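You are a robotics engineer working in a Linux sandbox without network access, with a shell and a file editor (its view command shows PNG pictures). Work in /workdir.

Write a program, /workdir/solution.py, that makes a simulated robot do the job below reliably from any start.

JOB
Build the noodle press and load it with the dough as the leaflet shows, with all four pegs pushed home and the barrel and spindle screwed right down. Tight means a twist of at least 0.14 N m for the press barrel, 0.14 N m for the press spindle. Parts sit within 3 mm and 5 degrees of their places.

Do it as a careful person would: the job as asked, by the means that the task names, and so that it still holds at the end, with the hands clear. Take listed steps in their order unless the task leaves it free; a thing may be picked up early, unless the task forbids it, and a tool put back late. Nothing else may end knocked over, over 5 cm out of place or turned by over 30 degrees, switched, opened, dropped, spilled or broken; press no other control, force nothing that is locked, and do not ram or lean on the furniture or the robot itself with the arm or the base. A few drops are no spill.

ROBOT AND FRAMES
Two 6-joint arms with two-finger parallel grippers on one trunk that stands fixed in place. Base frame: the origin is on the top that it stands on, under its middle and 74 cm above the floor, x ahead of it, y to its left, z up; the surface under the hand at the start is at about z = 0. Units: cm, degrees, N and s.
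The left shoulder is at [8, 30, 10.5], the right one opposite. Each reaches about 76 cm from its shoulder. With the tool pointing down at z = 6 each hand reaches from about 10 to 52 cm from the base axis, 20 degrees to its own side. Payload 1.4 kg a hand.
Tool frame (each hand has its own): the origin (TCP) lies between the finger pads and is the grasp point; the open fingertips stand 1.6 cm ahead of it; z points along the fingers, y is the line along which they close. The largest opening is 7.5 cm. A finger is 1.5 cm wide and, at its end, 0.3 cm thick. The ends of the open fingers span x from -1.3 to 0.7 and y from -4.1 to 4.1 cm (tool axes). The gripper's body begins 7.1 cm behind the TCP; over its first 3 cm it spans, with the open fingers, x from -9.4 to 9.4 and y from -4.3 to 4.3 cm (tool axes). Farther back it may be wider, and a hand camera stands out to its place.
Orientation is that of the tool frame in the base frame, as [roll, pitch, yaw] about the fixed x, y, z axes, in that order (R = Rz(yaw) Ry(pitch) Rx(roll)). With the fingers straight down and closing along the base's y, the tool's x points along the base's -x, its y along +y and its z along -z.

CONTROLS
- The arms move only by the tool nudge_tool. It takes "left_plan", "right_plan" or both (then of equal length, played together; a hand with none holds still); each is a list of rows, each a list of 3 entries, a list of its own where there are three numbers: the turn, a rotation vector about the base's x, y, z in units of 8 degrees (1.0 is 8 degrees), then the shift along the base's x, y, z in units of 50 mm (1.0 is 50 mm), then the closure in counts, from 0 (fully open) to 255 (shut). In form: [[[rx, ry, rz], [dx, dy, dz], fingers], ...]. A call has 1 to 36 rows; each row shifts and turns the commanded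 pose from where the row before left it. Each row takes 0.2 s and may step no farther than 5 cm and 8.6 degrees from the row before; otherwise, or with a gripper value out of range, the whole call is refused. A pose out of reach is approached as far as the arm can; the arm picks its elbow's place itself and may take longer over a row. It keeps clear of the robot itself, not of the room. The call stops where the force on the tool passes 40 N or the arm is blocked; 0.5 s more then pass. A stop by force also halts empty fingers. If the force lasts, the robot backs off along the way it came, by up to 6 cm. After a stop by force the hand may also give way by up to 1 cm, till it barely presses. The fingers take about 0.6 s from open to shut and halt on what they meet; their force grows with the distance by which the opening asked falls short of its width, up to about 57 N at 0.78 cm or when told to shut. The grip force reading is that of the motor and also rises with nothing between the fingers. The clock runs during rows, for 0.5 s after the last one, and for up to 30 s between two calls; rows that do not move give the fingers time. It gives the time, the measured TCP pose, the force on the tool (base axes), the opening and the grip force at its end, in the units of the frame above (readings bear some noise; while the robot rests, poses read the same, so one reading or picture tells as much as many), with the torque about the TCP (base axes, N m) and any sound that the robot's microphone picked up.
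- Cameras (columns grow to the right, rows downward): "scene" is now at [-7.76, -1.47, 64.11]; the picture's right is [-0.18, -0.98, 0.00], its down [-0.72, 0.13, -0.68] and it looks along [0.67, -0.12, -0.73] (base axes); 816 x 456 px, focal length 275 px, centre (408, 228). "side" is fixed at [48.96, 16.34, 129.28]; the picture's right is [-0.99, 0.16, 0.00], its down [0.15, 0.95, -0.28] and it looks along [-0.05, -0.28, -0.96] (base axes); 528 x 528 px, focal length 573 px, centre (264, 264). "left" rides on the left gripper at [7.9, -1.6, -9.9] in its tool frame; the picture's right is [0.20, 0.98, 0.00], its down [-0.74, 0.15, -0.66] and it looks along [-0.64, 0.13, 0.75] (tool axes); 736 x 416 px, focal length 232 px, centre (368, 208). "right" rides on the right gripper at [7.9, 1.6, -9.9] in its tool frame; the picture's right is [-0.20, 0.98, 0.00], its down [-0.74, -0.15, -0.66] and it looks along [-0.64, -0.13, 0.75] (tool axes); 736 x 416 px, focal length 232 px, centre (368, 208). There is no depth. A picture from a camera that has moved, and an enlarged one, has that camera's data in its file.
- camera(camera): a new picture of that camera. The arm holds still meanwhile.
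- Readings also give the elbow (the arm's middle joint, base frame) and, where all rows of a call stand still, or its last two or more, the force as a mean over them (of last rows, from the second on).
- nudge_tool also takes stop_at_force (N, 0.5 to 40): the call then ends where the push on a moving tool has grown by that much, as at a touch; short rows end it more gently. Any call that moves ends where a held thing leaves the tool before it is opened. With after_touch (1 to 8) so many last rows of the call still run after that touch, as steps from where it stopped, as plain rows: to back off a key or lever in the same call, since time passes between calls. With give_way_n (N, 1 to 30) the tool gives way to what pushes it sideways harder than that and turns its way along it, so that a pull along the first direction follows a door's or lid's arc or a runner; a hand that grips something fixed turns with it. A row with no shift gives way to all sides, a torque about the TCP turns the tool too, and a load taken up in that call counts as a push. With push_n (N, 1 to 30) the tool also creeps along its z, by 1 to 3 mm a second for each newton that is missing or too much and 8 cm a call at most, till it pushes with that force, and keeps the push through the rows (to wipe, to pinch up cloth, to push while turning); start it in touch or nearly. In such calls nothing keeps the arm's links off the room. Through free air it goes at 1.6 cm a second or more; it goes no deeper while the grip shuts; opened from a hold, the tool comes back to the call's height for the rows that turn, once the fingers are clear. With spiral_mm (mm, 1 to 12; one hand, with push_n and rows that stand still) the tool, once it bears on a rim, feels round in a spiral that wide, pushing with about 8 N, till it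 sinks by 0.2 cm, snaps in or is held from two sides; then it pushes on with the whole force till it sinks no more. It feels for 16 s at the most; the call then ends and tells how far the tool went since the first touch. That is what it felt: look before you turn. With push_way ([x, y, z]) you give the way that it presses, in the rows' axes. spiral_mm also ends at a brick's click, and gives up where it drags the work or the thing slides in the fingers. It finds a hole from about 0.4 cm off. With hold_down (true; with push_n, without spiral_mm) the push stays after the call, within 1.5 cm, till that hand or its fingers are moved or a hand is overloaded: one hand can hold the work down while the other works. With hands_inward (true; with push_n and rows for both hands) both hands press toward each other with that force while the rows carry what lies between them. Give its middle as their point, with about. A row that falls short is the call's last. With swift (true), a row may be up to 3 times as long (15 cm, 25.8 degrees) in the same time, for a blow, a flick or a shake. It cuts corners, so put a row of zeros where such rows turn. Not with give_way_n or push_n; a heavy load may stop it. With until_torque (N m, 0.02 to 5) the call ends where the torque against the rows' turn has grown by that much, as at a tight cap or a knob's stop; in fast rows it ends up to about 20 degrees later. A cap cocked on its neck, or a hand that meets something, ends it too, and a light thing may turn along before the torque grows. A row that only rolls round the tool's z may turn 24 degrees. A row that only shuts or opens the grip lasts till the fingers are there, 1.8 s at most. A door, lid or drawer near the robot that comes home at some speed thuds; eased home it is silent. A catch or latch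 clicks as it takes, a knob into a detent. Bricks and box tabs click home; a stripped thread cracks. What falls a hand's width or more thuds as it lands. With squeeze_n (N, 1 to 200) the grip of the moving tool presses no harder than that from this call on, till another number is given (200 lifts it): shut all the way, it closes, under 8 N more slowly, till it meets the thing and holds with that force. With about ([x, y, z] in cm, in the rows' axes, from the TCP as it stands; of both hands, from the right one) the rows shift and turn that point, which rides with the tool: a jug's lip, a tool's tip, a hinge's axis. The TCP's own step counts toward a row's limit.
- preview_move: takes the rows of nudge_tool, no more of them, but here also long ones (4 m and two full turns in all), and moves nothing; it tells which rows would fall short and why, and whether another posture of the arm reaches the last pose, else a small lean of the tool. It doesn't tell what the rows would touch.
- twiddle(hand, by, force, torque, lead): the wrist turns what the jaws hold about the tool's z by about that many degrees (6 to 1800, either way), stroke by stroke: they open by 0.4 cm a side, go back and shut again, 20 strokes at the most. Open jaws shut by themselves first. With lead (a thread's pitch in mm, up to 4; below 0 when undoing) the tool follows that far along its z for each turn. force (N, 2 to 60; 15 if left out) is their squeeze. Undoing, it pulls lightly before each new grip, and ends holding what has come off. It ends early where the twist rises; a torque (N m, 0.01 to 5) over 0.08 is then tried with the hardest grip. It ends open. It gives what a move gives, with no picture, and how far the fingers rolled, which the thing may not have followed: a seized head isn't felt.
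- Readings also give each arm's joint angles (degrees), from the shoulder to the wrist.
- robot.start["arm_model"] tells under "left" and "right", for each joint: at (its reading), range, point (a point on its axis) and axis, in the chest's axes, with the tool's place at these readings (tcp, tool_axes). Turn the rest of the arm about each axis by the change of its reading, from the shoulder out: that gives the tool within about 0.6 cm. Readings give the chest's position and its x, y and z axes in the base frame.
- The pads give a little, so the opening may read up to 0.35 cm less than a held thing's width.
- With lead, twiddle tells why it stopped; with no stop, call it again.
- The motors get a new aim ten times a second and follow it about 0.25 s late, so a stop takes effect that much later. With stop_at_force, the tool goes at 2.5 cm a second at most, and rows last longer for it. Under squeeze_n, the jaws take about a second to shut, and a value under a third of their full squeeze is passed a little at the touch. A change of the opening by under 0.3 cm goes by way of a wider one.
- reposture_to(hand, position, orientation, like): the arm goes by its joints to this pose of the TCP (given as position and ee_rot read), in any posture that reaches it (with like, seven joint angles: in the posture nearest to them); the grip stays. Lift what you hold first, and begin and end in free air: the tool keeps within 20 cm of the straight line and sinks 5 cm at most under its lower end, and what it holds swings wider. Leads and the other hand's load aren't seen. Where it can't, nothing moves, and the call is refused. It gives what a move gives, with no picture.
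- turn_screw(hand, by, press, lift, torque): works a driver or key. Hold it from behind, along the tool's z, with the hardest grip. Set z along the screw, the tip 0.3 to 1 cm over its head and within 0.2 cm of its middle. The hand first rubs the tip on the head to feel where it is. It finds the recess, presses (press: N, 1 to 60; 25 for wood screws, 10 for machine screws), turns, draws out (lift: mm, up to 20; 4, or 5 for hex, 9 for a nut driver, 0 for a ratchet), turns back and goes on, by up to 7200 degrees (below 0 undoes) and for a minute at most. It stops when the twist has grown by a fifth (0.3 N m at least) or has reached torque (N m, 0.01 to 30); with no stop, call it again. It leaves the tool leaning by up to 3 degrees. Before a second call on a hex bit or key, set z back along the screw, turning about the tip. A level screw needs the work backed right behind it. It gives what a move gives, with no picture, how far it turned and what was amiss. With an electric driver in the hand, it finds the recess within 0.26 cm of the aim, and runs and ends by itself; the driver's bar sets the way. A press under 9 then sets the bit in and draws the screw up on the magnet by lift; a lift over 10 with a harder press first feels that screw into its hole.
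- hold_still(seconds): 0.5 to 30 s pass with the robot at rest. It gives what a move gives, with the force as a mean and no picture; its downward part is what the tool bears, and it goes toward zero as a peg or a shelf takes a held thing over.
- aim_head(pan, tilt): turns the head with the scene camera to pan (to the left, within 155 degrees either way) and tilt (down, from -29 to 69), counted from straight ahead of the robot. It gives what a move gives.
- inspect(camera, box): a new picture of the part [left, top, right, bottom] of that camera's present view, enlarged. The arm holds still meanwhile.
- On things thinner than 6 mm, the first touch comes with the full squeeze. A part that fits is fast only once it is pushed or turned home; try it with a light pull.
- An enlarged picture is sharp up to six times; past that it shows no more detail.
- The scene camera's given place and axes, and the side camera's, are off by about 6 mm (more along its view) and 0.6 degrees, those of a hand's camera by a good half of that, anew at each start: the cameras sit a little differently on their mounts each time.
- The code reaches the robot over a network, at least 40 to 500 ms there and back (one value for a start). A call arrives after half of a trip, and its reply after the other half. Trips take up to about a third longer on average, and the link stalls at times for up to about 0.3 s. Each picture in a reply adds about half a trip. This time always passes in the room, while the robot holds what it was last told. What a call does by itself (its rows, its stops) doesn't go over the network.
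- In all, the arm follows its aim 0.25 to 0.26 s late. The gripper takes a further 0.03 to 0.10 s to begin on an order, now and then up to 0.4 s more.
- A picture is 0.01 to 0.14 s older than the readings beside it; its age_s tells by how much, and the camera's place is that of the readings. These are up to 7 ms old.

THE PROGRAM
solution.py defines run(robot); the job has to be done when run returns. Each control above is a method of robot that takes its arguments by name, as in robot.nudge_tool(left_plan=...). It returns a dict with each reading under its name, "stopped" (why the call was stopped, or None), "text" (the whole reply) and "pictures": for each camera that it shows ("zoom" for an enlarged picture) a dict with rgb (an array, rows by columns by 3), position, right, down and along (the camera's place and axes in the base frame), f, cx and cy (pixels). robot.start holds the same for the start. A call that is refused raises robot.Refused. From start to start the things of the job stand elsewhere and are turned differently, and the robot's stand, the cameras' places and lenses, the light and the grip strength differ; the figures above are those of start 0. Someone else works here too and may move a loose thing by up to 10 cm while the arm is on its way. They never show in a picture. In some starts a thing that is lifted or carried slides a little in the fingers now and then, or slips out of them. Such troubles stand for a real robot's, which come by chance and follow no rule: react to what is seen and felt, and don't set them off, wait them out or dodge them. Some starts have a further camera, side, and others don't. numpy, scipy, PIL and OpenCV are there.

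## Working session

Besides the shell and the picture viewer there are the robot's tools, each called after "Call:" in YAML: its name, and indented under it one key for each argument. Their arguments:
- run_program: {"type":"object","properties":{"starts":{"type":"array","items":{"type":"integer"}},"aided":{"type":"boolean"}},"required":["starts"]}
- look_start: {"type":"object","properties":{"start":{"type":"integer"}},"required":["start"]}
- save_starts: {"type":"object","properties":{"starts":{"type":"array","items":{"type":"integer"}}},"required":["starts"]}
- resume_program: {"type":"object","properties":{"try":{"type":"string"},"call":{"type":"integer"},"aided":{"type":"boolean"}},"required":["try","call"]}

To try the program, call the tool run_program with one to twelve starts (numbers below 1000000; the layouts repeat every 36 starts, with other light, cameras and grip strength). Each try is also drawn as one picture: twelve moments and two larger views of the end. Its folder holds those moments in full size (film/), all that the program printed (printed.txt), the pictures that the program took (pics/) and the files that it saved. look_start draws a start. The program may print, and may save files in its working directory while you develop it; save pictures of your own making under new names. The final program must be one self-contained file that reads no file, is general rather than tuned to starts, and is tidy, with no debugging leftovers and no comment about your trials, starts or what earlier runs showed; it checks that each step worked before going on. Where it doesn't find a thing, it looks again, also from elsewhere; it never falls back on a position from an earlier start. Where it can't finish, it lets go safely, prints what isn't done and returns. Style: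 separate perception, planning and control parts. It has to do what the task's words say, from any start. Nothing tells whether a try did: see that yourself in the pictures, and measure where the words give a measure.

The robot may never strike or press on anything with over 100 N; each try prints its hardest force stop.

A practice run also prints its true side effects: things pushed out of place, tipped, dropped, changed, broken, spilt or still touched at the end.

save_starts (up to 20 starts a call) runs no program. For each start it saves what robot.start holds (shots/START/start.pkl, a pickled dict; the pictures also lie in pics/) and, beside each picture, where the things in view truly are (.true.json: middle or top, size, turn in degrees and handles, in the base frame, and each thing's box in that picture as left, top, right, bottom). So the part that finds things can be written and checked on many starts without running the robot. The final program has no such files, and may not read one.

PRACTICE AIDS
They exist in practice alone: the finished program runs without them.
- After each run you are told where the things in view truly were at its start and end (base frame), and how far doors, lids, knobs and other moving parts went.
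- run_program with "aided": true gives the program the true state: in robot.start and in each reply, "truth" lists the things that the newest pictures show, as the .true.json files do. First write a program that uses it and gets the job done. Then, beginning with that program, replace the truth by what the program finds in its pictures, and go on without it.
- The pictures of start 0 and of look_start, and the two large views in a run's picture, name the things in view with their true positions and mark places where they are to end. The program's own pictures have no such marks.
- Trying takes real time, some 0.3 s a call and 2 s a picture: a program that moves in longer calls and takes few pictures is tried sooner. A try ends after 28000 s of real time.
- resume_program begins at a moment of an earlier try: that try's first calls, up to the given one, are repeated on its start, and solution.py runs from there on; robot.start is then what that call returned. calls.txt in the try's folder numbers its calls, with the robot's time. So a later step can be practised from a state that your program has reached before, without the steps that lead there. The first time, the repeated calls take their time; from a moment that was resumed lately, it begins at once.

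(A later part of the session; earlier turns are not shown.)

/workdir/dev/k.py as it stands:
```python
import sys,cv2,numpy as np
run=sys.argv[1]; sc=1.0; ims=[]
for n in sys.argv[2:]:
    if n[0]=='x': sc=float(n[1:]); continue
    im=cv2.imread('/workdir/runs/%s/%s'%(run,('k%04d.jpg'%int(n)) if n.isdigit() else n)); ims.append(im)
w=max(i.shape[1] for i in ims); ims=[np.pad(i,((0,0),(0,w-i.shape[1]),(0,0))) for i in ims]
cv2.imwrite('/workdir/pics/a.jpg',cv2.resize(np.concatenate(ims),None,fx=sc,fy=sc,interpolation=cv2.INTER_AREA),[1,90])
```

```bash
cd /workdir; ls; ls runs | tail -30; wc -l src/*.py; cat dev/b.sh; cat dev/l.sh; cat dev/inject.py; cat dev/r1.py
```

```text
dev
old
pics
runs
shots
solution.py
src
start0
036_start6
036_start7
036_start8
036_start9
037_start1
037_start37
037_start44
037_start73
037_start8
037_start80
038_start11
038_start13
038_start14
038_start17
038_start18
038_start20
038_start3
038_start5
038_start6
038_start9
039_start0
039_start1
039_start13
039_start17
039_start18
039_start2
039_start4
039_start7
039_start8
039_start9
   155 src/10_geometry.py
   205 src/20_shapes.py
   140 src/22_hand.py
   327 src/25_parts.py
   145 src/28_world.py
   281 src/30_fit.py
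   196 src/32_finder.py
    74 src/35_calibration.py
   285 src/40_eyes.py
   212 src/50_room.py
    92 src/52_holds.py
   353 src/54_planner.py
   186 src/60_arm.py
   174 src/70_skills.py
   409 src/80_job.py
    11 src/90_run.py
  3245 total
#!/bin/sh
# builds solution.py from src, the harness and a dev script
cd /workdir; cat src/*.py dev/harness.py "$@" > solution.py; python -c "import ast;ast.parse(open('/workdir/solution.py').read())"
#!/bin/sh
# dev/l.sh RUN_START [from-regex] : log without the plain moves
sed -n "/${2:-STATE ready\\|RESUMED}/,\$p" /workdir/runs/$1/log.txt | grep -v "${3:-  mv \\|  route\\|shut}" | cut -c1-${4:-190}
DROPS={17:['peg','peg'],18:['plunger','dough'],13:['post','barrel'],0:['spindle','peg','die'],1:['beam','bed','bowl'],2:['post','plunger','spindle'],4:['peg','peg','peg'],7:['barrel','dough','spindle'],8:['beam','die','post']}
_START=int(_os.getcwd().split('_start')[-1].split('_')[0]); _DROP=list(DROPS.get(_START,[])); _RND=np.random.default_rng(_START+1); _LASTD=[None]
_go0=Hands.go
def _go(self,arm,goal,opening=None):
    if arm.held and arm.held.kind.name in _DROP and _LASTD[0]!=len(self.steps_left):
        _DROP.remove(arm.held.kind.name); _LASTD[0]=len(self.steps_left)
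        way=self.room(arm).route(arm.aim,goal,arm.opening,arm.load_points())
        fine=np.concatenate([joint_line(a,b) for a,b in zip(way,way[1:])]); k=int(_RND.uniform(.1,.85)*len(fine))+1
        arm.follow(fine[1:k+1],.7); log('INJECT drop',arm.held.kind.name,ps(arm.tool@arm.held.T))
        f=int(255*(1-min(arm.opening+1.2,7.5)/7.5)); z=[[0,0,0],[0,0,0]]
        self.robot.nudge_tool(**{arm.side+'_plan':[z+[f]]*4})
        arm.follow(fine[k:k+4] if k+1<len(fine) else fine[-1:],.7); arm.send(np.array([arm.command]*4))
    _go0(self,arm,goal,opening)
Hands.go=_go
Job.TRIES=7
def _id(seat): return LEAFLET_ORDER.index(seat)
wrapm(Builder,'fit_part',lambda s,r,dt,seat: dump(s,'s%02d'%_id(seat)))
for _n in ('push_home','screw_down'): wrapm(Builder,_n,lambda s,r,dt,seat: dump(s,'t%02d'%_id(seat)))
def run(robot):
    job=Job(Rob(robot))
    try:
        at=resume(job)
        if not at:
            job.get_ready(); dump(job,'ready'); at='ready'
        if at=='ready':
            job.insist(job.place_base); dump(job,'base')
        job.planner.reserved=job.planner.site[None]
        done=len(job.world.seated)
        if at[0]=='s' and (LEAFLET_ORDER[done-1].kind is PEG or LEAFLET_ORDER[done-1].kind in TURNING_GRIPS): done-=1
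        job.steps_left=LEAFLET_ORDER[done:]
        job.assemble(); job.withdraw(); log('DONE'); print('DONE')
    except Exception: log(_tb.format_exc()); print(_tb.format_exc()[-100:])
```

```bash
cd /workdir; grep "MISHAP\|STOPPED\|FOUND\|CHECK\|INJECT\|STATE" runs/039_start1/log.txt | cut -c1-220 | tail -70
```

```text
#940 t2280   FOUND [] cpu 3.6
#942 t2289   FOUND [] cpu 0.1
#945 t2300   FOUND [] cpu 3.6
#945 t2300 MISHAP Stuck the spindle is not found move_to_seat < take_for < fit_part < do_step < insist
#957 t2313   FOUND [] cpu 7.7
#960 t2334   CHECK k0960 spindle q sure=0.46 sure=0.62 col=1.00 NONE
#972 t2343   FOUND [] cpu 8.2
#974 t2363   FOUND [] cpu 0.1
#976 t2370   FOUND [] cpu 0.1
#978 t2376   FOUND [] cpu 0.7
#981 t2385   FOUND [] cpu 0.3
#983 t2390   FOUND [] cpu 3.5
#986 t2404   FOUND [] cpu 0.2
#988 t2410   FOUND [] cpu 3.5
#990 t2419   FOUND [] cpu 3.9
#992 t2428   FOUND [] cpu 3.3
#995 t2443   FOUND [] cpu 0.1
#998 t2452   FOUND [] cpu 0.2
#1001 t2465   FOUND [] cpu 0.2
#1004 t2477   FOUND [] cpu 0.8
#1007 t2487   FOUND [] cpu 1.6
#1009 t2493   FOUND [] cpu 0.6
#1012 t2505   FOUND [] cpu 0.3
#1012 t2505 MISHAP Stuck the spindle is not found move_to_seat < take_for < fit_part < do_step < insist
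#1024 t2515   FOUND [('base', '(36.83 18.27 -0.01 y108.9 t0.2)')] cpu 8.2
#1027 t2535   CHECK k1027 spindle q sure=0.55 sure=0.74 col=0.80 NONE
#1039 t2543   FOUND [] cpu 7.7
#1041 t2562   FOUND [] cpu 2.8
#1043 t2572   FOUND [] cpu 0.1
#1045 t2578   FOUND [] cpu 3.6
#1048 t2590   FOUND [] cpu 0.3
#1051 t2599   FOUND [] cpu 0.1
#1053 t2609   FOUND [] cpu 3.6
#1055 t2618   FOUND [] cpu 0.5
#1058 t2629   FOUND [] cpu 3.5
#1060 t2639   FOUND [] cpu 0.1
#1062 t2647   FOUND [] cpu 4.0
#1065 t2660   FOUND [] cpu 0.2
#1067 t2664   FOUND [] cpu 0.7
#1070 t2678   FOUND [] cpu 0.2
#1072 t2687   FOUND [] cpu 5.0
#1075 t2701   FOUND [] cpu 0.3
#1077 t2708   FOUND [] cpu 0.0
#1077 t2708 MISHAP Stuck the spindle is not found move_to_seat < take_for < fit_part < do_step < insist
#1089 t2716   FOUND [] cpu 7.3
#1092 t2734   CHECK k1092 spindle q sure=0.52 sure=0.39 col=0.54 NONE
#1104 t2742   FOUND [] cpu 7.1
#1106 t2760   FOUND [] cpu 3.0
#1108 t2770   FOUND [] cpu 0.1
#1110 t2776   FOUND [] cpu 4.0
#1113 t2788   FOUND [] cpu 0.4
#1116 t2798   FOUND [] cpu 0.2
#1118 t2806   FOUND [] cpu 3.4
#1120 t2815   FOUND [] cpu 0.5
#1123 t2826   FOUND [] cpu 4.0
#1125 t2837   FOUND [] cpu 0.1
#1127 t2845   FOUND [] cpu 3.9
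#1130 t2858   FOUND [] cpu 0.2
#1132 t2862   FOUND [] cpu 0.5
#1135 t2875   FOUND [] cpu 0.2
#1137 t2885   FOUND [] cpu 5.5
#1140 t2899   FOUND [] cpu 0.4
#1142 t2906   FOUND [] cpu 0.0
#1142 t2906 MISHAP Stuck the spindle is not found move_to_seat < take_for < fit_part < do_step < insist
#1154 t2914   FOUND [] cpu 4.4
#1157 t2929   CHECK k1157 spindle q sure=0.53 sure=0.58 col=0.91 [0.25 -1.26 -1.24 | -7.7 -5.1 -43.0] (0.25 -1.26 19.99 y-42.7 t9.0) False
#1186 t2992   CHECK k1186 spindle q mera=0.54 sure=0.46 sure=0.81 [-0.13 -0.03 -1.34 | 0.2 0.2 -1.8] (-0.13 -0.03 19.89 y128.2 t0.3) True
#1186 t2992 STATE s13 real 3145 rss 463
#1189 t2996   CHECK k1189 spindle q mera=0.69 sure=0.66 sure=0.77 NONE
#1189 t2996 MISHAP Mishap the spindle is not seen on its thread follow_thread < screw_down < do_step < insist
```

```bash
cd /workdir; grep -n "MISHAP\|STOPPED\|CHECK\|INJECT\|STATE\|PLAN\|STROKE" runs/039_start1/log.txt | cut -c1-220 | sed -n '/STATE s10/,$p' | head -70; ls runs/039_start1 | head -50
```

```text
671:#687 t1593 STATE s10 real 1684 rss 463
672:#687 t1593  PLAN right peg (11.56 -10.83 -0.00 y-156.2 t0.0) cost 1.5 grip 11 w1.6 tool tilt 40 head 114 put None cpu 0.1
700:#716 t1660   CHECK k0716 first upper peg q mera=0.72 sure=0.82 sure=0.85 [-0.03 -0.09 -0.06 | 1.1 0.6 1.3] (-10.04 -0.09 23.34 y1.3 t1.3) True
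701:#716 t1660 STATE s11 real 1753 rss 463
712:#727 t1686 STATE t11 real 1775 rss 463
713:#727 t1686  PLAN right peg (9.49 -16.84 -0.01 y82.4 t0.0) cost 5.3 grip 18 w1.6 tool tilt 20 head 20 put (6.00 -14.00 0.00 y140.0 t0.0) cpu 1.0
728:#741 t1716  PLAN left peg (6.00 -14.00 0.00 y140.0 t0.0) cost 1.1 grip 15 w1.6 tool tilt 47 head -130 put None cpu 0.0
754:#769 t1775   CHECK k0769 second upper peg q mera=0.73 sure=0.71 sure=0.86 [0.11 -0.13 -0.04 | 0.9 -1.2 -4.0] (9.89 -0.13 23.36 y176.0 t1.5) True
755:#769 t1775 STATE s12 real 1859 rss 463
770:#784 t1815 STATE t12 real 1890 rss 463
771:#784 t1815  PLAN right spindle (44.21 -26.37 0.43 y86.5 t0.1) cost 0.7 grip 4 w3.0 tool tilt 54 head 66 put None cpu 0.1
797:#811 t1886   CHECK k0811 spindle q mera=0.60 sure=0.57 sure=0.75 NONE
798:#811 t1886 MISHAP Mishap the spindle does not sit right fit_part < do_step < insist
804:#826 t1916   CHECK k0826 spindle q sure=0.45 sure=0.74 col=0.82 NONE
850:#878 t2090 MISHAP Stuck the spindle is not found move_to_seat < take_for < fit_part < do_step < insist
856:#893 t2124   CHECK k0893 spindle q sure=0.51 sure=0.66 col=0.88 NONE
902:#945 t2300 MISHAP Stuck the spindle is not found move_to_seat < take_for < fit_part < do_step < insist
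908:#960 t2334   CHECK k0960 spindle q sure=0.46 sure=0.62 col=1.00 NONE
954:#1012 t2505 MISHAP Stuck the spindle is not found move_to_seat < take_for < fit_part < do_step < insist
960:#1027 t2535   CHECK k1027 spindle q sure=0.55 sure=0.74 col=0.80 NONE
1006:#1077 t2708 MISHAP Stuck the spindle is not found move_to_seat < take_for < fit_part < do_step < insist
1012:#1092 t2734   CHECK k1092 spindle q sure=0.52 sure=0.39 col=0.54 NONE
1058:#1142 t2906 MISHAP Stuck the spindle is not found move_to_seat < take_for < fit_part < do_step < insist
1065:#1157 t2929   CHECK k1157 spindle q sure=0.53 sure=0.58 col=0.91 [0.25 -1.26 -1.24 | -7.7 -5.1 -43.0] (0.25 -1.26 19.99 y-42.7 t9.0) False
1066:#1157 t2929  PLAN left spindle (37.84 18.97 19.98 y65.7 t8.9) cost 2.9 grip 16 w6.0 tool tilt 54 head -25 put None cpu 0.0
1093:#1186 t2992   CHECK k1186 spindle q mera=0.54 sure=0.46 sure=0.81 [-0.13 -0.03 -1.34 | 0.2 0.2 -1.8] (-0.13 -0.03 19.89 y128.2 t0.3) True
1094:#1186 t2992 STATE s13 real 3145 rss 463
1097:#1189 t2996   CHECK k1189 spindle q mera=0.69 sure=0.66 sure=0.77 NONE
1098:#1189 t2996 MISHAP Mishap the spindle is not seen on its thread follow_thread < screw_down < do_step < insist
calls.txt
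film
film.png
k0020.jpg
k0022.jpg
k0024.jpg
k0026.jpg
k0030.jpg
k0032.jpg
k0034.jpg
k0036.jpg
k0075.jpg
k0091.jpg
k0093.jpg
k0100.jpg
k0103.jpg
k0111.jpg
k0113.jpg
k0120.jpg
k0130.jpg
k0132.jpg
k0153.jpg
k0181.jpg
k0191.jpg
k0194.jpg
k0197.jpg
k0207.jpg
k0209.jpg
k0230.jpg
k0239.jpg
k0244.jpg
k0259.jpg
k0276.jpg
k0291.jpg
k0311.jpg
k0315.jpg
k0322.jpg
k0327.jpg
k0336.jpg
k0339.jpg
k0351.jpg
k0360.jpg
k0364.jpg
k0373.jpg
k0377.jpg
k0391.jpg
k0394.jpg
k0403.jpg
k0411.jpg
k0414.jpg
```

```bash
cd /workdir; cat src/80_job.py src/90_run.py
```

```text
# ======================================================================
# Control: building the press
# ======================================================================

class Fitting:
    """A held part on its way into a seat; distances count from the seat, along the entry."""

    def __init__(self, arm, press, seat, hold):
        self.arm, self.press, self.seat, self.part = arm, press, seat, arm.held
        self.place = shift(-seat.offset(seat.drop)) @ inverse(press.T) @ hold.part
        self.back = inverse(hold.tool) @ hold.back
        self.standoff = seat.travel + STANDOFF

    @property
    def entry(self):
        return self.press.T[:3, :3] @ self.seat.entry

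    def part_at(self, distance):
        return self.press.T @ shift(self.seat.offset(distance)) @ self.place

    def tool_at(self, distance):
        return self.part_at(distance) @ inverse(self.part.T)

    def distance(self):
        return ((self.arm.tool @ self.part.T)[:3, 3] - self.part_at(0)[:3, 3]) @ self.entry

    def nose(self, distance):
        """The corners of the part's leading end."""
        corners = self.part.shape.vertices()
        depth = corners @ self.place[:3, :3].T @ self.seat.entry
        return apply(self.part_at(distance), corners[depth < depth.min() + 2.9])

    def focus(self):
        """Points round the spot where part and press meet."""
        return np.r_[self.nose(self.standoff), self.nose(self.standoff - 3)]


class Screwing:
    """A threaded part on the press and the hand that turns it; headings count in the base's frame."""

    def __init__(self, world, seat, turning):
        self.world, self.seat, self.arm, self.grip = world, seat, turning.arm, turning.grip
        self.first, self.last = turning.heading, turning.heading - turning.span
        self.middle = turning.heading - turning.span / 2
        self.opening = opening_for(self.grip.width, 0.6)

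    @property
    def place(self):
        return self.world.seated[self.seat]

    def height(self):
        return self.place[2, 3] - self.seat.pose[2, 3]

    def tool_at(self, heading):
        return self.world.one(BASE).T @ shift(self.place[:3, 3]) @ rot_z(heading) @ self.grip.pose

    def heading(self):
        fingers = (inverse(self.world.one(BASE).T) @ self.arm.tool)[:3, 2]
        return self.middle + wrap(azimuth(fingers) - self.middle)

    def arc_to(self, heading):
        return self.tool_at(np.linspace(self.heading(), heading, 12)[1:])

    def start(self):
        """The heading at which the next stroke begins, and how wide the part is between the fingers there."""
        if self.seat.kind is not SPINDLE:
            return self.first, self.grip.width
        bar = yaw_of(self.place)
        knob = self.first - max(0.0, (self.first - bar + 12) % 180 - 24)
        ends = self.first - max(0.0, (self.first - bar + 96) % 180 - 6)
        return max((knob, 3.0), (ends, self.grip.width))

    def note_turn(self, degrees):
        sunk = min(PITCH * degrees / 360, max(self.height(), 0))
        self.world.set_seat(self.seat, shift(-sunk * UP) @ self.place @ rot_z(-degrees))


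class Builder(Hands):
    """The skills that put the parts together."""
    SNUG, TIGHT = 0.18, 0.2      # N m: where a stroke stops, and what counts as tight for all the reading's error
    PEG_HOME = 3.25              # a peg's head and its post together are no wider than this

    @property
    def press(self):
        return self.world.one(BASE)

    def carry_base(self, move):
        """Carries the base level and just over the table, since its ring gives little to hold."""
        arm, base, way = move.arm, move.part, move.put
        start = base.T
        self.pick(arm, base, move.take)
        tools = way @ inverse(start) @ move.take.part @ inverse(base.T)
        arm.trace(shift(HOVER * UP) @ tools, 0.25)
        arm.slide(shift(0.6 * UP) @ tools[-1], 0.15)
        arm.slide(shift(-0.1 * UP) @ tools[-1], 0.1, False)
        self.release(arm, shift(BACK_OFF * UP) @ tools[-1], FINGER_GAP)
        base.T = way[-1]
        self.world.things.append(base)
        if not self.eyes.look(arm, base):
            raise Mishap('the base is not where it was set down', base)

    def place_base(self):
        """Brings the base to the site, where both arms reach round it."""
        if not self.press:
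            raise Mishap('the base is not found')
        for _ in range(12):
            way = self.planner.way_for_base()
            move, turn = distance_between(way[0], way[-1])
            arrived = move < 1.5 and turn < 6
            obstacles = self.planner.in_the_way(way[:1] if arrived else way)
            if obstacles:
                self.make(self.planner.move_off_site(obstacles[0]))
            elif arrived:
                self.planner.site, self.planner.reserved = self.press.T, self.press.T[None]
                return
            else:
                self.carry_base(self.planner.move_along(way))
        raise Mishap('the base does not get to its site')

    def take_for(self, seat):
        """Takes a part so that it can go into this seat; gives the arm that holds it."""
        for _ in range(6):
            move = self.planner.move_to_seat(seat)
            self.make(move)
            if move.arm.held:
                return move.arm
        raise Mishap('the %s was not got into the hand' % seat.name)

    def line_up(self, fitting):
        """Looks and corrects till the part waits right before its seat; fails if it has slid in the fingers."""
        arm, seat, grip = fitting.arm, fitting.seat, fitting.arm.grip
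        for again in range(4):
            before = self.press.centre
            if not (self.eyes.look_from_head(arm, fitting.focus()) if arm.grip.blind
                    else self.eyes.look(arm, self.press, fitting.focus())):
                raise Mishap('the %s and its place are not both in sight' % seat.name)
            if again and length(self.press.centre - before) > 0.7:
                raise Mishap('the press shifts as the %s comes near' % seat.name)
            if arm.grip is not grip:
                return False
            if arm.off(fitting.tool_at(fitting.distance())) < 0.35:
                break
            arm.settle(fitting.tool_at(fitting.standoff), 0.25)
        arm.settle(fitting.tool_at(seat.travel + 0.45), 0.11, 4)
        return True

    def wiggle(self, fitting, distance):
        """Circles and rocks the part a little while it is pushed toward a distance."""
        across, nose = unit(np.cross(fitting.entry, self.press.T[:3, 1])), fitting.nose(distance)
        rock = min(3.0, 40 / length(np.ptp(nose, axis=0)))
        tools = []
        for angle in range(0, 721, 30):
            swell = np.sin(angle / 4 * RAD)
            aside, axis = apply(turned_about((0, 0, 0), fitting.entry, np.array([angle, -angle])), [across])[:, 0]
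            tools.append(shift(0.6 * swell * aside) @ turned_about(nose.mean(0), axis, rock * min(2 * swell, 1)))
        fitting.arm.trace(np.array(tools) @ fitting.tool_at(distance), 0.15, False)

    def push_in(self, fitting):
        """Brings the part from the standoff to where it is let go; tells whether it got there."""
        arm, seat = fitting.arm, fitting.seat
        step, beyond = {PEG: (0.5, 0.0), DOUGH: (3.0, 0.0)}.get(seat.kind, (3.0, 0.3))
        stops = [*np.arange(seat.travel - 1, seat.drop + 0.2 * step, -step), seat.drop - beyond]
        for stop in stops:
            arm.slide(fitting.tool_at(stop), 0.12 if stop in (stops[0], stops[-1]) else 0.25, False)
            if fitting.distance() > max(stop + 0.35, seat.drop + seat.slack):
                self.wiggle(fitting, max(stop - 0.3, fitting.distance() - 1.0))
                arm.slide(fitting.tool_at(stop), 0.12, False)
            if fitting.distance() > max(stop, seat.drop) + 0.35:
                return fitting.distance() < seat.drop + seat.slack
        return True

    def insert(self, arm, seat):
        """Brings the held part into its seat, and keeps hold of it."""
        grip = fitting = None
        for _ in range(4):
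            if arm.grip is not grip:
                grip = arm.grip
                hold, = self.planner.at_seat(arm, seat, [grip])
                if np.isinf(hold.cost):
                    raise Mishap('the %s cannot be fitted as it is held' % seat.name)
                fitting = Fitting(arm, self.press, seat, hold)
                self.travel(arm, arm.model.solve(fitting.tool_at(fitting.standoff)))
            if self.line_up(fitting):
                if self.push_in(fitting):
                    return fitting
                arm.slide(fitting.tool_at(fitting.standoff), 0.25)
        raise Mishap('the %s does not go in' % seat.name)

    def let_go(self, fitting):
        arm, seat = fitting.arm, fitting.seat
        tool = fitting.tool_at(max(fitting.distance(), seat.drop))
        arm.slide(tool, 0.15, False)
        self.release(arm, tool @ fitting.back, 0.5)

    def start_thread(self, fitting):
        """Gives a threaded part its first turn, as far as the arm can go in this grip."""
        arm, tool = fitting.arm, fitting.tool_at(fitting.distance() - 0.2)
        tools = turned_about(fitting.part_at(0)[:3, 3], UP, -np.arange(0, 61, 5.0)) @ tool
        room = Room(arm.model, self.planner.bodies(arm), [(fitting.part.shape, fitting.part_at(fitting.seat.drop))])
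        count = np.isfinite(np.cumsum(room.cost(tools[1:], opening_for(arm.grip.width, 0.5)))).sum()
        if count > 2:
            arm.trace(tools[:count - 1], 0.5, False)
            fitting.place = fitting.place @ rot_z(-5.0 * (count - 2))

    def push_home(self, seat):
        """Pinches a peg's head and its post together, so that no force is left over to shift the press."""
        arm, hold = self.planner.pinch_for(seat)
        tool, back = (inverse(self.press.T) @ T for T in (hold.tool, hold.back))
        self.travel(arm, arm.model.solve(hold.back), OPEN)
        focus = apply(hold.part @ shift(np.outer((-2.5, 0), (1, 0, 0))), PEG.skin).reshape(-1, 3)
        if not self.eyes.look(arm, self.press, focus):
            raise Mishap('the %s is not in sight' % seat.name)
        tool, back = self.press.T @ tool, self.press.T @ back
        inward = -self.press.T[:3, :3] @ seat.entry
        arm.settle(moved(tool, 0.5 * step_between(tool, back)), 0.2, 2)
        arm.settle(tool, 0.15, 2)
        arm.slide(shift(0.6 * inward) @ tool, 0.15, False)
        arm.shut(25)
        arm.shut(45)
        width = arm.opening
        arm.open(OPEN)
        arm.slide(tool, 0.3)
        arm.slide(back)
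        if not self.PEG_HOME - 0.6 < width < self.PEG_HOME:
            raise Mishap('the %s is not home' % seat.name)
        self.world.set_seat(seat, seat.pose)

    def follow_thread(self, arm, seat):
        """Looks how far a threaded part has turned and sunk."""
        doubts = [spread((1, 1, 0.01), (0.15, 0.15, 0.2)), spread((2, 2, 0.01), (0.3, 0.3, 0.5))]
        T = self.eyes.look_at_seat(arm, seat, self.world.seated[seat], doubts)
        if T is None:
            raise Mishap('the %s is not seen on its thread' % seat.name)
        self.world.set_seat(seat, level(T))

    def stroke(self, screwing, squeeze):
        """Turns the part till the hand's range ends or the part resists; gives the twist that it then bears."""
        arm, start = screwing.arm, screwing.heading()
        arm.shut(squeeze)
        try:
            arm.trace(screwing.arc_to(screwing.last), 0.8 if screwing.height() > 0.2 else 0.5, False,
                      until_torque=self.SNUG)
        except Mishap as stop:
            if 'torque' not in str(stop):
                raise
            arm.trace(screwing.arc_to(screwing.heading() - 5), 0.2, False)
        twist, turn = arm.torque[2], start - screwing.heading()
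        arm.open(screwing.opening)
        screwing.note_turn(turn)
        return twist - arm.torque[2]

    def screw_down(self, seat):
        """Turns a part stroke by stroke till it is right down and tight."""
        screwing = Screwing(self.world, seat, self.planner.turning_for(seat))
        arm, firmness, tight = screwing.arm, 1.0, 0
        self.travel(arm, arm.model.solve(screwing.tool_at(screwing.middle) @ shift(0, 0, -BACK_OFF)), screwing.opening)
        self.follow_thread(arm, seat)
        arm.slide(screwing.tool_at(screwing.middle))
        try:
            for count in range(45):
                arm.trace(screwing.arc_to(screwing.start()[0]), 0.9)
                if seat.kind is SPINDLE or count % 3 == 0 or tight:
                    self.follow_thread(arm, seat)
                heading, width = screwing.start()
                if abs(heading - screwing.heading()) > 4:
                    arm.trace(screwing.arc_to(heading), 0.9)
                if arm.off(screwing.tool_at(heading)) > 0.3:
                    arm.settle(screwing.tool_at(heading), 0.25, 2)
                twist = self.stroke(screwing, firmness * 80 / width)
                tight = tight + 1 if twist > self.TIGHT else 0
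                if tight == 2:
                    break
                if not tight and twist > 0.1 and screwing.height() < 0.15:
                    firmness = min(1.25 * firmness, 2.0)
        finally:
            arm.open(screwing.opening)
            arm.trace(screwing.arc_to(screwing.middle), 0.9)
            arm.slide(arm.tool @ shift(0, 0, -BACK_OFF))
        self.follow_thread(arm, seat)
        if tight < 2 or screwing.height() > 0.25:
            raise Mishap('the %s is not right down and tight' % seat.name)

    def check_seat(self, arm, seat, place):
        """Looks at a seat. A part that sits right there counts as fitted, one that sits wrong as loose."""
        if seat.kind is DOUGH:
            self.park(arm)
            found = place if self.eyes.dough_in_barrel() else None
        else:
            doubts = [spread(2, 0.2), spread(5, 0.6), spread(8, 1.0)]
            if seat.kind is POST:
                doubts = [spread((0.7, 0.7, 0.5), (0.1, 0.1, rise)) for rise in (0.2, 0.8)]
            found = self.eyes.look_at_seat(arm, seat, place, doubts)
        self.world.set_seat(seat, None)
        if found is not None and seat.holds(found):
            along = seat.distance(found) * (seat.kind is PEG or seat.kind in TURNING_GRIPS)
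            turn = yaw_of(found) * (seat.kind is SPINDLE)
            self.world.set_seat(seat, shift(along * seat.entry) @ seat.pose @ rot_z(turn))
        elif found is not None:
            self.world.things.append(Thing(seat.kind, self.press.T @ found))

    def visit_seat(self, seat):
        """Checks a seat with an empty hand."""
        arm, hold = self.planner.view_of(seat)
        if seat.kind is not DOUGH:
            self.travel(arm, arm.model.solve(hold.back), opening_for(hold.grip.width))
        expected = shift(seat.offset(seat.drop * (seat.kind is not DOUGH))) @ seat.pose
        self.check_seat(arm, seat, self.world.seated.get(seat, expected))

    def fit_part(self, seat):
        arm = self.take_for(seat)
        fitting = self.insert(arm, seat)
        if seat.kind in TURNING_GRIPS:
            self.start_thread(fitting)
        distance = {PEG: fitting.distance(), DOUGH: 0.0}.get(seat.kind, seat.drop)
        place = shift(distance * seat.entry) @ fitting.place
        self.let_go(fitting)
        self.world.set_seat(seat, place)
        self.check_seat(arm, seat, place)
        if seat not in self.world.seated:
            raise Mishap('the %s does not sit right' % seat.name)

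    def do_step(self, seat):
        if seat not in self.world.seated:
            self.fit_part(seat)
        if seat.kind is PEG:
            self.push_home(seat)
        if seat.kind in TURNING_GRIPS:
            self.screw_down(seat)


class Job(Builder):
    """The leaflet's steps in their order."""
    TRIES = 9
    TROUBLES = Mishap, Stuck, np.linalg.LinAlgError

    def __init__(self, robot):
        super().__init__(robot)
        self.steps_left = list(LEAFLET_ORDER)

    def insist(self, step, seat=None):
        """Does a step; after a mishap it takes stock and tries again."""
        self.planner.shunned, trouble = [], None
        for _ in range(self.TRIES):
            try:
                if trouble:
                    self.take_stock(seat, getattr(trouble, 'suspect', None))
                return step(seat) if seat else step()
            except self.TROUBLES as error:
                trouble = error
                self.report(error)
        raise Stuck(str(trouble))

    @staticmethod
    def report(trouble):
        print('Taking stock: %s.' % trouble)

    def take_stock(self, seat, suspect):
        """Gets both hands empty and out of the way, and looks where everything is."""
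        self.clear_hands()
        if suspect in self.world.things:
            self.world.distrust(suspect)
        spots = self.eyes.review_table()
        if not self.press:
            self.search(*spots)
        if seat and self.press and (seat in self.world.seated or seat.kind in self.world.missing()):
            self.visit_seat(seat)
            if self.world.missing():
                self.clear_hands()
                spots = self.eyes.review_table()
        self.search(*spots)
        if not self.press:
            raise Mishap('the base is not found')

    def survey_table(self):
        """Maps the table from the head; gives the spots on it, and which of them are hidden."""
        self.fold_arms()
        for pan, tilt in ((0, 55), (8, 48), (-8, 62)):
            self.robot.aim_head(pan=pan, tilt=tilt)
            spots = self.eyes.map_table()
            if len(self.world.trays()) == 2:
                return spots
        raise Stuck('the trays are not found')

    def get_ready(self):
        spots = self.survey_table()
        self.insist(self.calibrate_arms)
        self.insist(lambda: self.search(*spots))
        self.insist(self.planner.choose_site)

    def build(self):
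        self.get_ready()
        self.insist(self.place_base)
        self.assemble()

    def assemble(self):
        while self.steps_left:
            self.insist(self.do_step, self.steps_left[0])
            del self.steps_left[0]

    def withdraw(self):
        """Sets down what is held and takes both hands away."""
        for _ in range(3):
            try:
                return self.clear_hands()
            except self.TROUBLES as error:
                self.report(error)
        print('The hands could not be taken clear.')


def run(robot):
    job = Job(robot)
    try:
        job.build()
        print('The press is built and loaded.')
    except Job.TROUBLES as trouble:
        print('Giving up: %s.' % trouble)
        print('Not done: %s.' % ', '.join(seat.name for seat in job.steps_left))
    job.withdraw()
```

```bash
cd /workdir; cat src/40_eyes.py; python dev/k.py 039_start1 811 826 1186 1189 x0.7
```

```text
# ======================================================================
# Perception: looking with the robot's cameras
# ======================================================================

def camera_pose(picture):
    T = shift(picture['position'])
    T[:3, :3] = Rotation.from_matrix(np.c_[picture['right'], picture['down'], picture['along']]).as_matrix()
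    return T


def stitch(wide, tiles, zoom):
    """One large picture from a wide one and enlarged parts of it."""
    size = tuple(np.round(np.array(wide['rgb'].shape[1::-1]) * zoom).astype(int))
    rgb = cv2.resize(wide['rgb'], size, interpolation=cv2.INTER_CUBIC)
    cx, cy, f = wide['cx'] * zoom, wide['cy'] * zoom, wide['f'] * zoom
    for tile in tiles:
        k = tile['f'] / f
        M = np.array([[k, 0, tile['cx'] - 0.5 - k * (cx - 0.5)], [0, k, tile['cy'] - 0.5 - k * (cy - 0.5)]])
        cv2.warpAffine(tile['rgb'], M, size, rgb, cv2.INTER_LINEAR | cv2.WARP_INVERSE_MAP, cv2.BORDER_TRANSPARENT)
    return {'rgb': rgb, 'f': f, 'cx': cx, 'cy': cy}


class Eyes:
    """Keeps the world and the arms' models up to date with what the cameras show."""
    SEEN, HELD = 0.45, 0.3      # how well a view has to bear out a thing on the table, and one in the hand
    NEAR = 30.0      # a hand's camera finds things up to so far away

    def __init__(self, robot, world, arms):
        self.robot, self.world, self.arms = robot, world, arms
        self.scene = None      # the scene camera; the head stays where it is, so its pose is learnt once
        self.lenses = {camera: View(picture, None) for camera, picture in robot.start['pictures'].items()}

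    def picture(self, camera):
        return self.robot.camera(camera=camera)['pictures'][camera]

    def enlarged(self, camera, view, low, high):
        """An enlarged picture that takes in these corners (pixels) of a camera's view."""
        size = view.size * np.clip(np.max((high - low) / view.size), 0.17, 1.0)
        corner = np.clip((low + high - size) / 2, 0, view.size - size)
        box = [int(round(value)) for value in np.r_[corner, corner + size]]
        return self.robot.inspect(camera=camera, box=box)['pictures']['zoom']

    def arm_covers(self, without=None):
        covers = [(arm_shape(arm.model, arm.q), ORIGIN, 0.4) for arm in self.arms if arm is not without]
        return covers + [(ARM_FEET, ORIGIN, 0.3)]

    def survey(self, area=TABLE):
        """A sharp view of an area of the table by the scene camera."""
        wide = self.picture('scene')
        self.scene = self.scene or Estimate(camera_pose(wide))
        view = self.lenses['scene'] = View(wide, self.scene)
        pixels = view.project(np.r_[grid(*area, 2.0), [(52, np.clip(y, *area[:, 1]), 26) for y in (0, 60)]])
        low, high = np.clip([pixels.min(0), pixels.max(0)], 0, view.size)
        zoom = 8 / 3
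        tile = view.size / zoom
        xs, ys = (np.linspace(a, max(a, b - t), int(np.ceil((b - a) / t))) for a, b, t in zip(low, high, tile))
        tiles = [self.enlarged('scene', view, np.array(corner), corner + tile) for corner in itertools.product(xs, ys)]
        return View(stitch(wide, tiles, zoom), self.scene, self.arm_covers())

    def sights(self, view, estimates):
        """A sight for each thing whose middle is in view; estimates maps things to their poses."""
        pairs = [(thing.shape, estimate) for thing, estimate in estimates.items()]
        sights = {}
        for thing, estimate in estimates.items():
            points = apply(estimate.T, thing.shape.vertices())
            if np.any(view.inside(view.project(points), -150) & (view.local(points)[:, 2] > 3)):
                sights[thing] = Sight(view, thing.shape, estimate, [pair for pair in pairs if pair[1] is not estimate])
        return sights

    def map_table(self):
        """Finds trays and parts afresh, and settles the scene camera's pose by all of them together."""
        self.scene, self.world.things = None, []
        view = self.survey()
        finder = Finder(view, self.world)
        finder.find_trays()
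        finder.find(KIT)
        for thing in self.world.things:
            thing.cov = resting_spread(self.world, thing, 2, 8)
        self.scene.cov = spread(0.3, 0.3)
        fit(list(self.sights(view, {thing: thing for thing in self.world.things}).values()))
        for estimate in self.world.things + [self.scene]:
            estimate.cov = None
        self.world.rack_posts()
        return self.blind_spots(finder)

    def review_table(self):
        """Looks the table over anew; gives the spots on it that the scene camera doesn't show."""
        finder = Finder(self.survey(), self.world)
        finder.review()
        finder.find(self.world.missing())
        self.world.rack_posts()
        return self.blind_spots(finder)

    def blind_spots(self, finder):
        spots = grid(*TABLE, 2.5) + UP
        spots = spots[self.world.over_table(spots, 1.5) & (Obstacles(self.world.bodies()).gap(spots[:, None]) > 0.5)]
        return spots, ~finder.shows(spots)

    def search_near(self, arm):
        """Looks for the missing parts with a hand's camera."""
        views = self.hand_views(arm)
        self.place_camera(arm, views)
        eye = views[0].eye[:2]
        area = np.clip([eye - self.NEAR, eye + self.NEAR], *TABLE)
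        Finder(views[0], self.world).find(self.world.missing(), area)

    def near_sight(self, arm, q, spots):
        """Which spots a hand's camera would show from close by, with the arm in a posture."""
        camera = Estimate(arm.model.tool(q) @ arm.model.mount)
        covers = [(shape, T, 0.0) for shape, T in self.world.bodies()] + [(hand_shape(OPEN), arm.model.tool(q), 0.5)]
        view = self.lenses[arm.side].seen_from(camera, covers)
        view.riders = []
        shown = (view.inside(view.project(spots), 30) & (view.local(spots)[:, 2] > 3)
                 & (np.linalg.norm(spots[:, :2] - view.eye[:2], axis=1) < self.NEAR - 3))
        shown[shown] = ~view.covered(spots[shown])
        return shown

    def calibrate_fingers(self, arm):
        """Learns how the hand camera sits from its picture of the open fingers."""
        mount = Estimate(arm.model.mount, spread(0.3, 0.3))
        sight = Sight(View(self.picture(arm.side), mount), finger_outline(), Estimate(ORIGIN))
        align([sight], mount)
        quality, = fit([sight], (0.3, 0.15, 0.1), {mount: arm.model.mount})
        if quality > self.SEEN:
            arm.model.mount = mount.T
        return quality > self.SEEN

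    def hand_views(self, arm, focus=None):
        """The hand camera's view, and an enlarged one of the points of focus."""
        camera, back = arm.model.camera(arm.q), inverse(arm.model.mount)
        riders = [(hand_shape(arm.opening), back, 0.12)]
        views = [View(self.picture(arm.side), camera, self.arm_covers(arm), riders)]
        self.lenses[arm.side] = views[0]
        if focus is not None:
            pixels = views[0].project(focus)
            picture = self.enlarged(arm.side, views[0], pixels.min(0) - 25, pixels.max(0) + 25)
            views.append(View(picture, camera, views[0].covers, riders))
        return views

    def measure_held(self, arm, views):
        """Corrects where the held part sits in the hand; gives how well the views show it."""
        held, to_tool = arm.held, inverse(arm.tool)
        covers = [(thing.shape, to_tool @ thing.T, 0.1) for thing in self.world.things]
        sights = [Sight(view.seen_from(Estimate(arm.model.mount), covers), held.shape, held) for view in views]
        firm = (0.8, 0.4, 0.8)      # a part seen end-on hardly shows its lean, so that is trusted till it has slipped
        doubts = [spread(firm, (0.15, 0.06, 0.15)), spread(firm, (0.8, 0.1, 0.8)), spread((3, 12, 5), (0.7, 0.15, 0.7))]
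        if held.kind.give:      # its squashed outline says little about its distance
            axis = np.r_[0, 0, 0, held.T[:3, 2]]
            doubts = [spread(0.5, 0.02) + np.outer(axis, axis) * slide ** 2 for slide in (0.15, 0.5)] + doubts[2:]
        held.T = arm.taken
        quality = locate(sights, held, doubts, (0.35, 0.18, 0.09), 0.5 if held.kind.give else 0.62)
        if quality < self.HELD:
            held.T = arm.taken
        if np.any(np.greater(distance_between(arm.taken, held.T), (0.45, 2))):
            arm.taken = held.T
        if np.any(np.greater(distance_between(inverse(arm.grip.pose), held.T), (0.8, 7))):
            arm.grip = arm.grip._replace(pose=inverse(held.T))
        for view in views:
            view.riders.append((held.shape, inverse(arm.model.mount) @ held.T, 0.1))
        return quality

    def place_camera(self, arm, views, loose=()):
        """Fits the hand camera to the known things, and teaches the arm's model; loose things don't count."""
        camera = views[0].camera
        start, doubt = camera.T, camera.cov
        for press in filter(self.world.is_press, self.world.things):
            press.T = level(shift(-press.T[2, 3] * UP) @ press.T)
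        best = None
        for wide in (False, True):
            estimates = {thing: Estimate(thing.T, resting_spread(self.world, thing, 0.2, 0.7))
                         for thing in self.world.things}
            for thing in loose:
                if thing and (wide or not self.world.is_press(thing)):
                    estimates[thing].cov = resting_spread(self.world, thing, 1.0, 8)
            by_view = [self.sights(view, estimates) for view in views]
            camera.T, camera.cov = start, 4 * doubt
            if wide:
                align(list(by_view[0].values()), camera)
            camera.cov = doubt
            sights = [sight for sights in by_view for sight in sights.values()]
            fit(sights, (0.5, 0.25, 0.1), {camera: start})
            weight = sum(sight.weights.sum() for sight in sights)
            quality = sum(sight.weights @ sight.support for sight in sights) / (weight + 10)
            if best is None or quality > best[0]:
                best = quality, camera.T, camera.cov, estimates, by_view
            if quality > 0.62:
                break
        quality, camera.T, camera.cov, estimates, by_view = best
        if quality > 0.35:
            arm.model.learn(arm.q, camera)
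        else:
            camera.T = start
        camera.cov = None
        return quality, estimates

    def measure(self, thing, views, doubts):
        """Corrects a thing's pose if the views show it; gives how well they do."""
        estimate = Estimate(thing.T)
        others = [(other.shape, other) for other in self.world.things if other is not thing]
        sights = [Sight(view, thing.shape, estimate, others) for view in views]
        quality = locate(sights, estimate, doubts, (0.4, 0.2, 0.09), 0.66)
        if thing.kind is SPINDLE:
            quality = find_bar(sights, estimate)
        if quality > self.SEEN:
            thing.T = estimate.T
            if not thing.upright():
                self.world.set_on_floor(thing, views[0].eye - thing.centre)
        return quality

    def look(self, arm, thing=None, focus=None):
        """Looks with a hand's camera; tells whether it shows the held part, and the thing if one is given."""
        views = self.hand_views(arm, focus)
        if arm.held and self.measure_held(arm, views) < self.HELD:
            return False
        edge_on = thing and thing.kind is POST and thing.upright()
        quality, estimates = self.place_camera(arm, views, [] if edge_on else [thing])
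        if not thing:
            return bool(arm.held) or quality > self.SEEN
        before, thing.T = thing.T, estimates[thing].T
        if edge_on:
            for tray in self.world.all(FRAME_TRAY):
                thing.T = racked(thing.T, estimates[tray].T)
            doubts = [edge_on_spread(thing.T, move) for move in (0.25, 0.8)]
        else:
            near = (0.2, 0.8) if self.world.is_press(thing) else (0.4, 3)
            doubts = [resting_spread(self.world, thing, *size) for size in (near, (0.8, min(15, 80 / thing.kind.bulk)))]
        if self.measure(thing, views, doubts) > self.SEEN:
            return True
        thing.T = before
        return False

    def head_view(self, focus):
        """An enlarged view of some points by the scene camera, whose pose may be corrected by what it shows."""
        wide = self.lenses['scene']
        pixels = wide.project(focus)
        picture = self.enlarged('scene', wide, pixels.min(0) - 15, pixels.max(0) + 15)
        return View(picture, Estimate(self.scene.T, spread(0.2, 0.3)), self.arm_covers())

    def look_from_head(self, arm, focus):
        """Measures the held part against the press with the scene camera; tells whether it shows both."""
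        if self.measure_held(arm, self.hand_views(arm)) < self.HELD:
            return False
        press, view = self.world.one(BASE), self.head_view(focus)
        head, hand = view.camera, arm.model.camera(arm.q)
        load = Shape().joined(arm.held.shape, inverse(arm.model.mount) @ arm.held.T)
        sights = [Sight(view, press.shape, press, [(load, hand)]), Sight(view, load, hand, [(press.shape, press)])]
        expected = {head: head.T, hand: hand.T}
        align(sights[:1], head, 400)
        align(sights[1:], hand, 400)
        seen = min(fit(sights, (0.4, 0.2, 0.1), expected)) > self.SEEN
        if seen:
            arm.model.learn(arm.q, hand)
        return seen

    def look_at_seat(self, arm, seat, place, doubts):
        """Measures a part that is expected at a place in the base's frame; gives its pose there, or None."""
        press, taken = self.world.one(BASE), self.world.seated.get(seat)
        corners = apply(press.T @ place, seat.kind.shape.vertices())
        views = self.hand_views(arm, corners if seat.kind.bulk < 12 else None)
        self.world.set_seat(seat, place)
        self.place_camera(arm, views, [press])
        self.measure(press, views, [spread((0.15, 0.15, 0.8), (0.2, 0.2, 0.06)), spread((0.2, 0.2, 2), (0.5, 0.5, 0.1))])
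        self.world.set_seat(seat, None)
        part = Thing(seat.kind, press.T @ place)
        quality = self.measure(part, views, doubts)
        found = inverse(press.T) @ part.T
        if taken is None or not seat.holds(found):
            quality *= Finder(views[0], self.world).looks_like(part, Sight(views[0], None, None, [(press.shape, press)]))
        self.world.set_seat(seat, taken)
        return found if quality > self.SEEN and seat.distance(found) > -0.45 else None

    def dough_in_barrel(self):
        """Whether the scene camera shows the dough's white top down in the barrel."""
        press = self.world.one(BASE)
        view = self.head_view(apply(press.T, press.shape.vertices()))
        sights = [Sight(view, press.shape, press)]
        align(sights, view.camera, 400)
        fit(sights)
        eye = apply(inverse(press.T), view.eye)
        top = grid((-1.2, -1.2), (1.2, 1.2), 0.2) + PLUNGER_Z * UP
        mouth = top + (eye - top) * (BARREL_TOP - PLUNGER_Z) / (eye[2] - PLUNGER_Z)
        top = top[(np.hypot(*top[:, :2].T) < 1.3) & (np.hypot(*mouth[:, :2].T) < 1.7)]
        return Colours(view).match('shaded white', apply(press.T, top)[None]).mean() > 0.5
```

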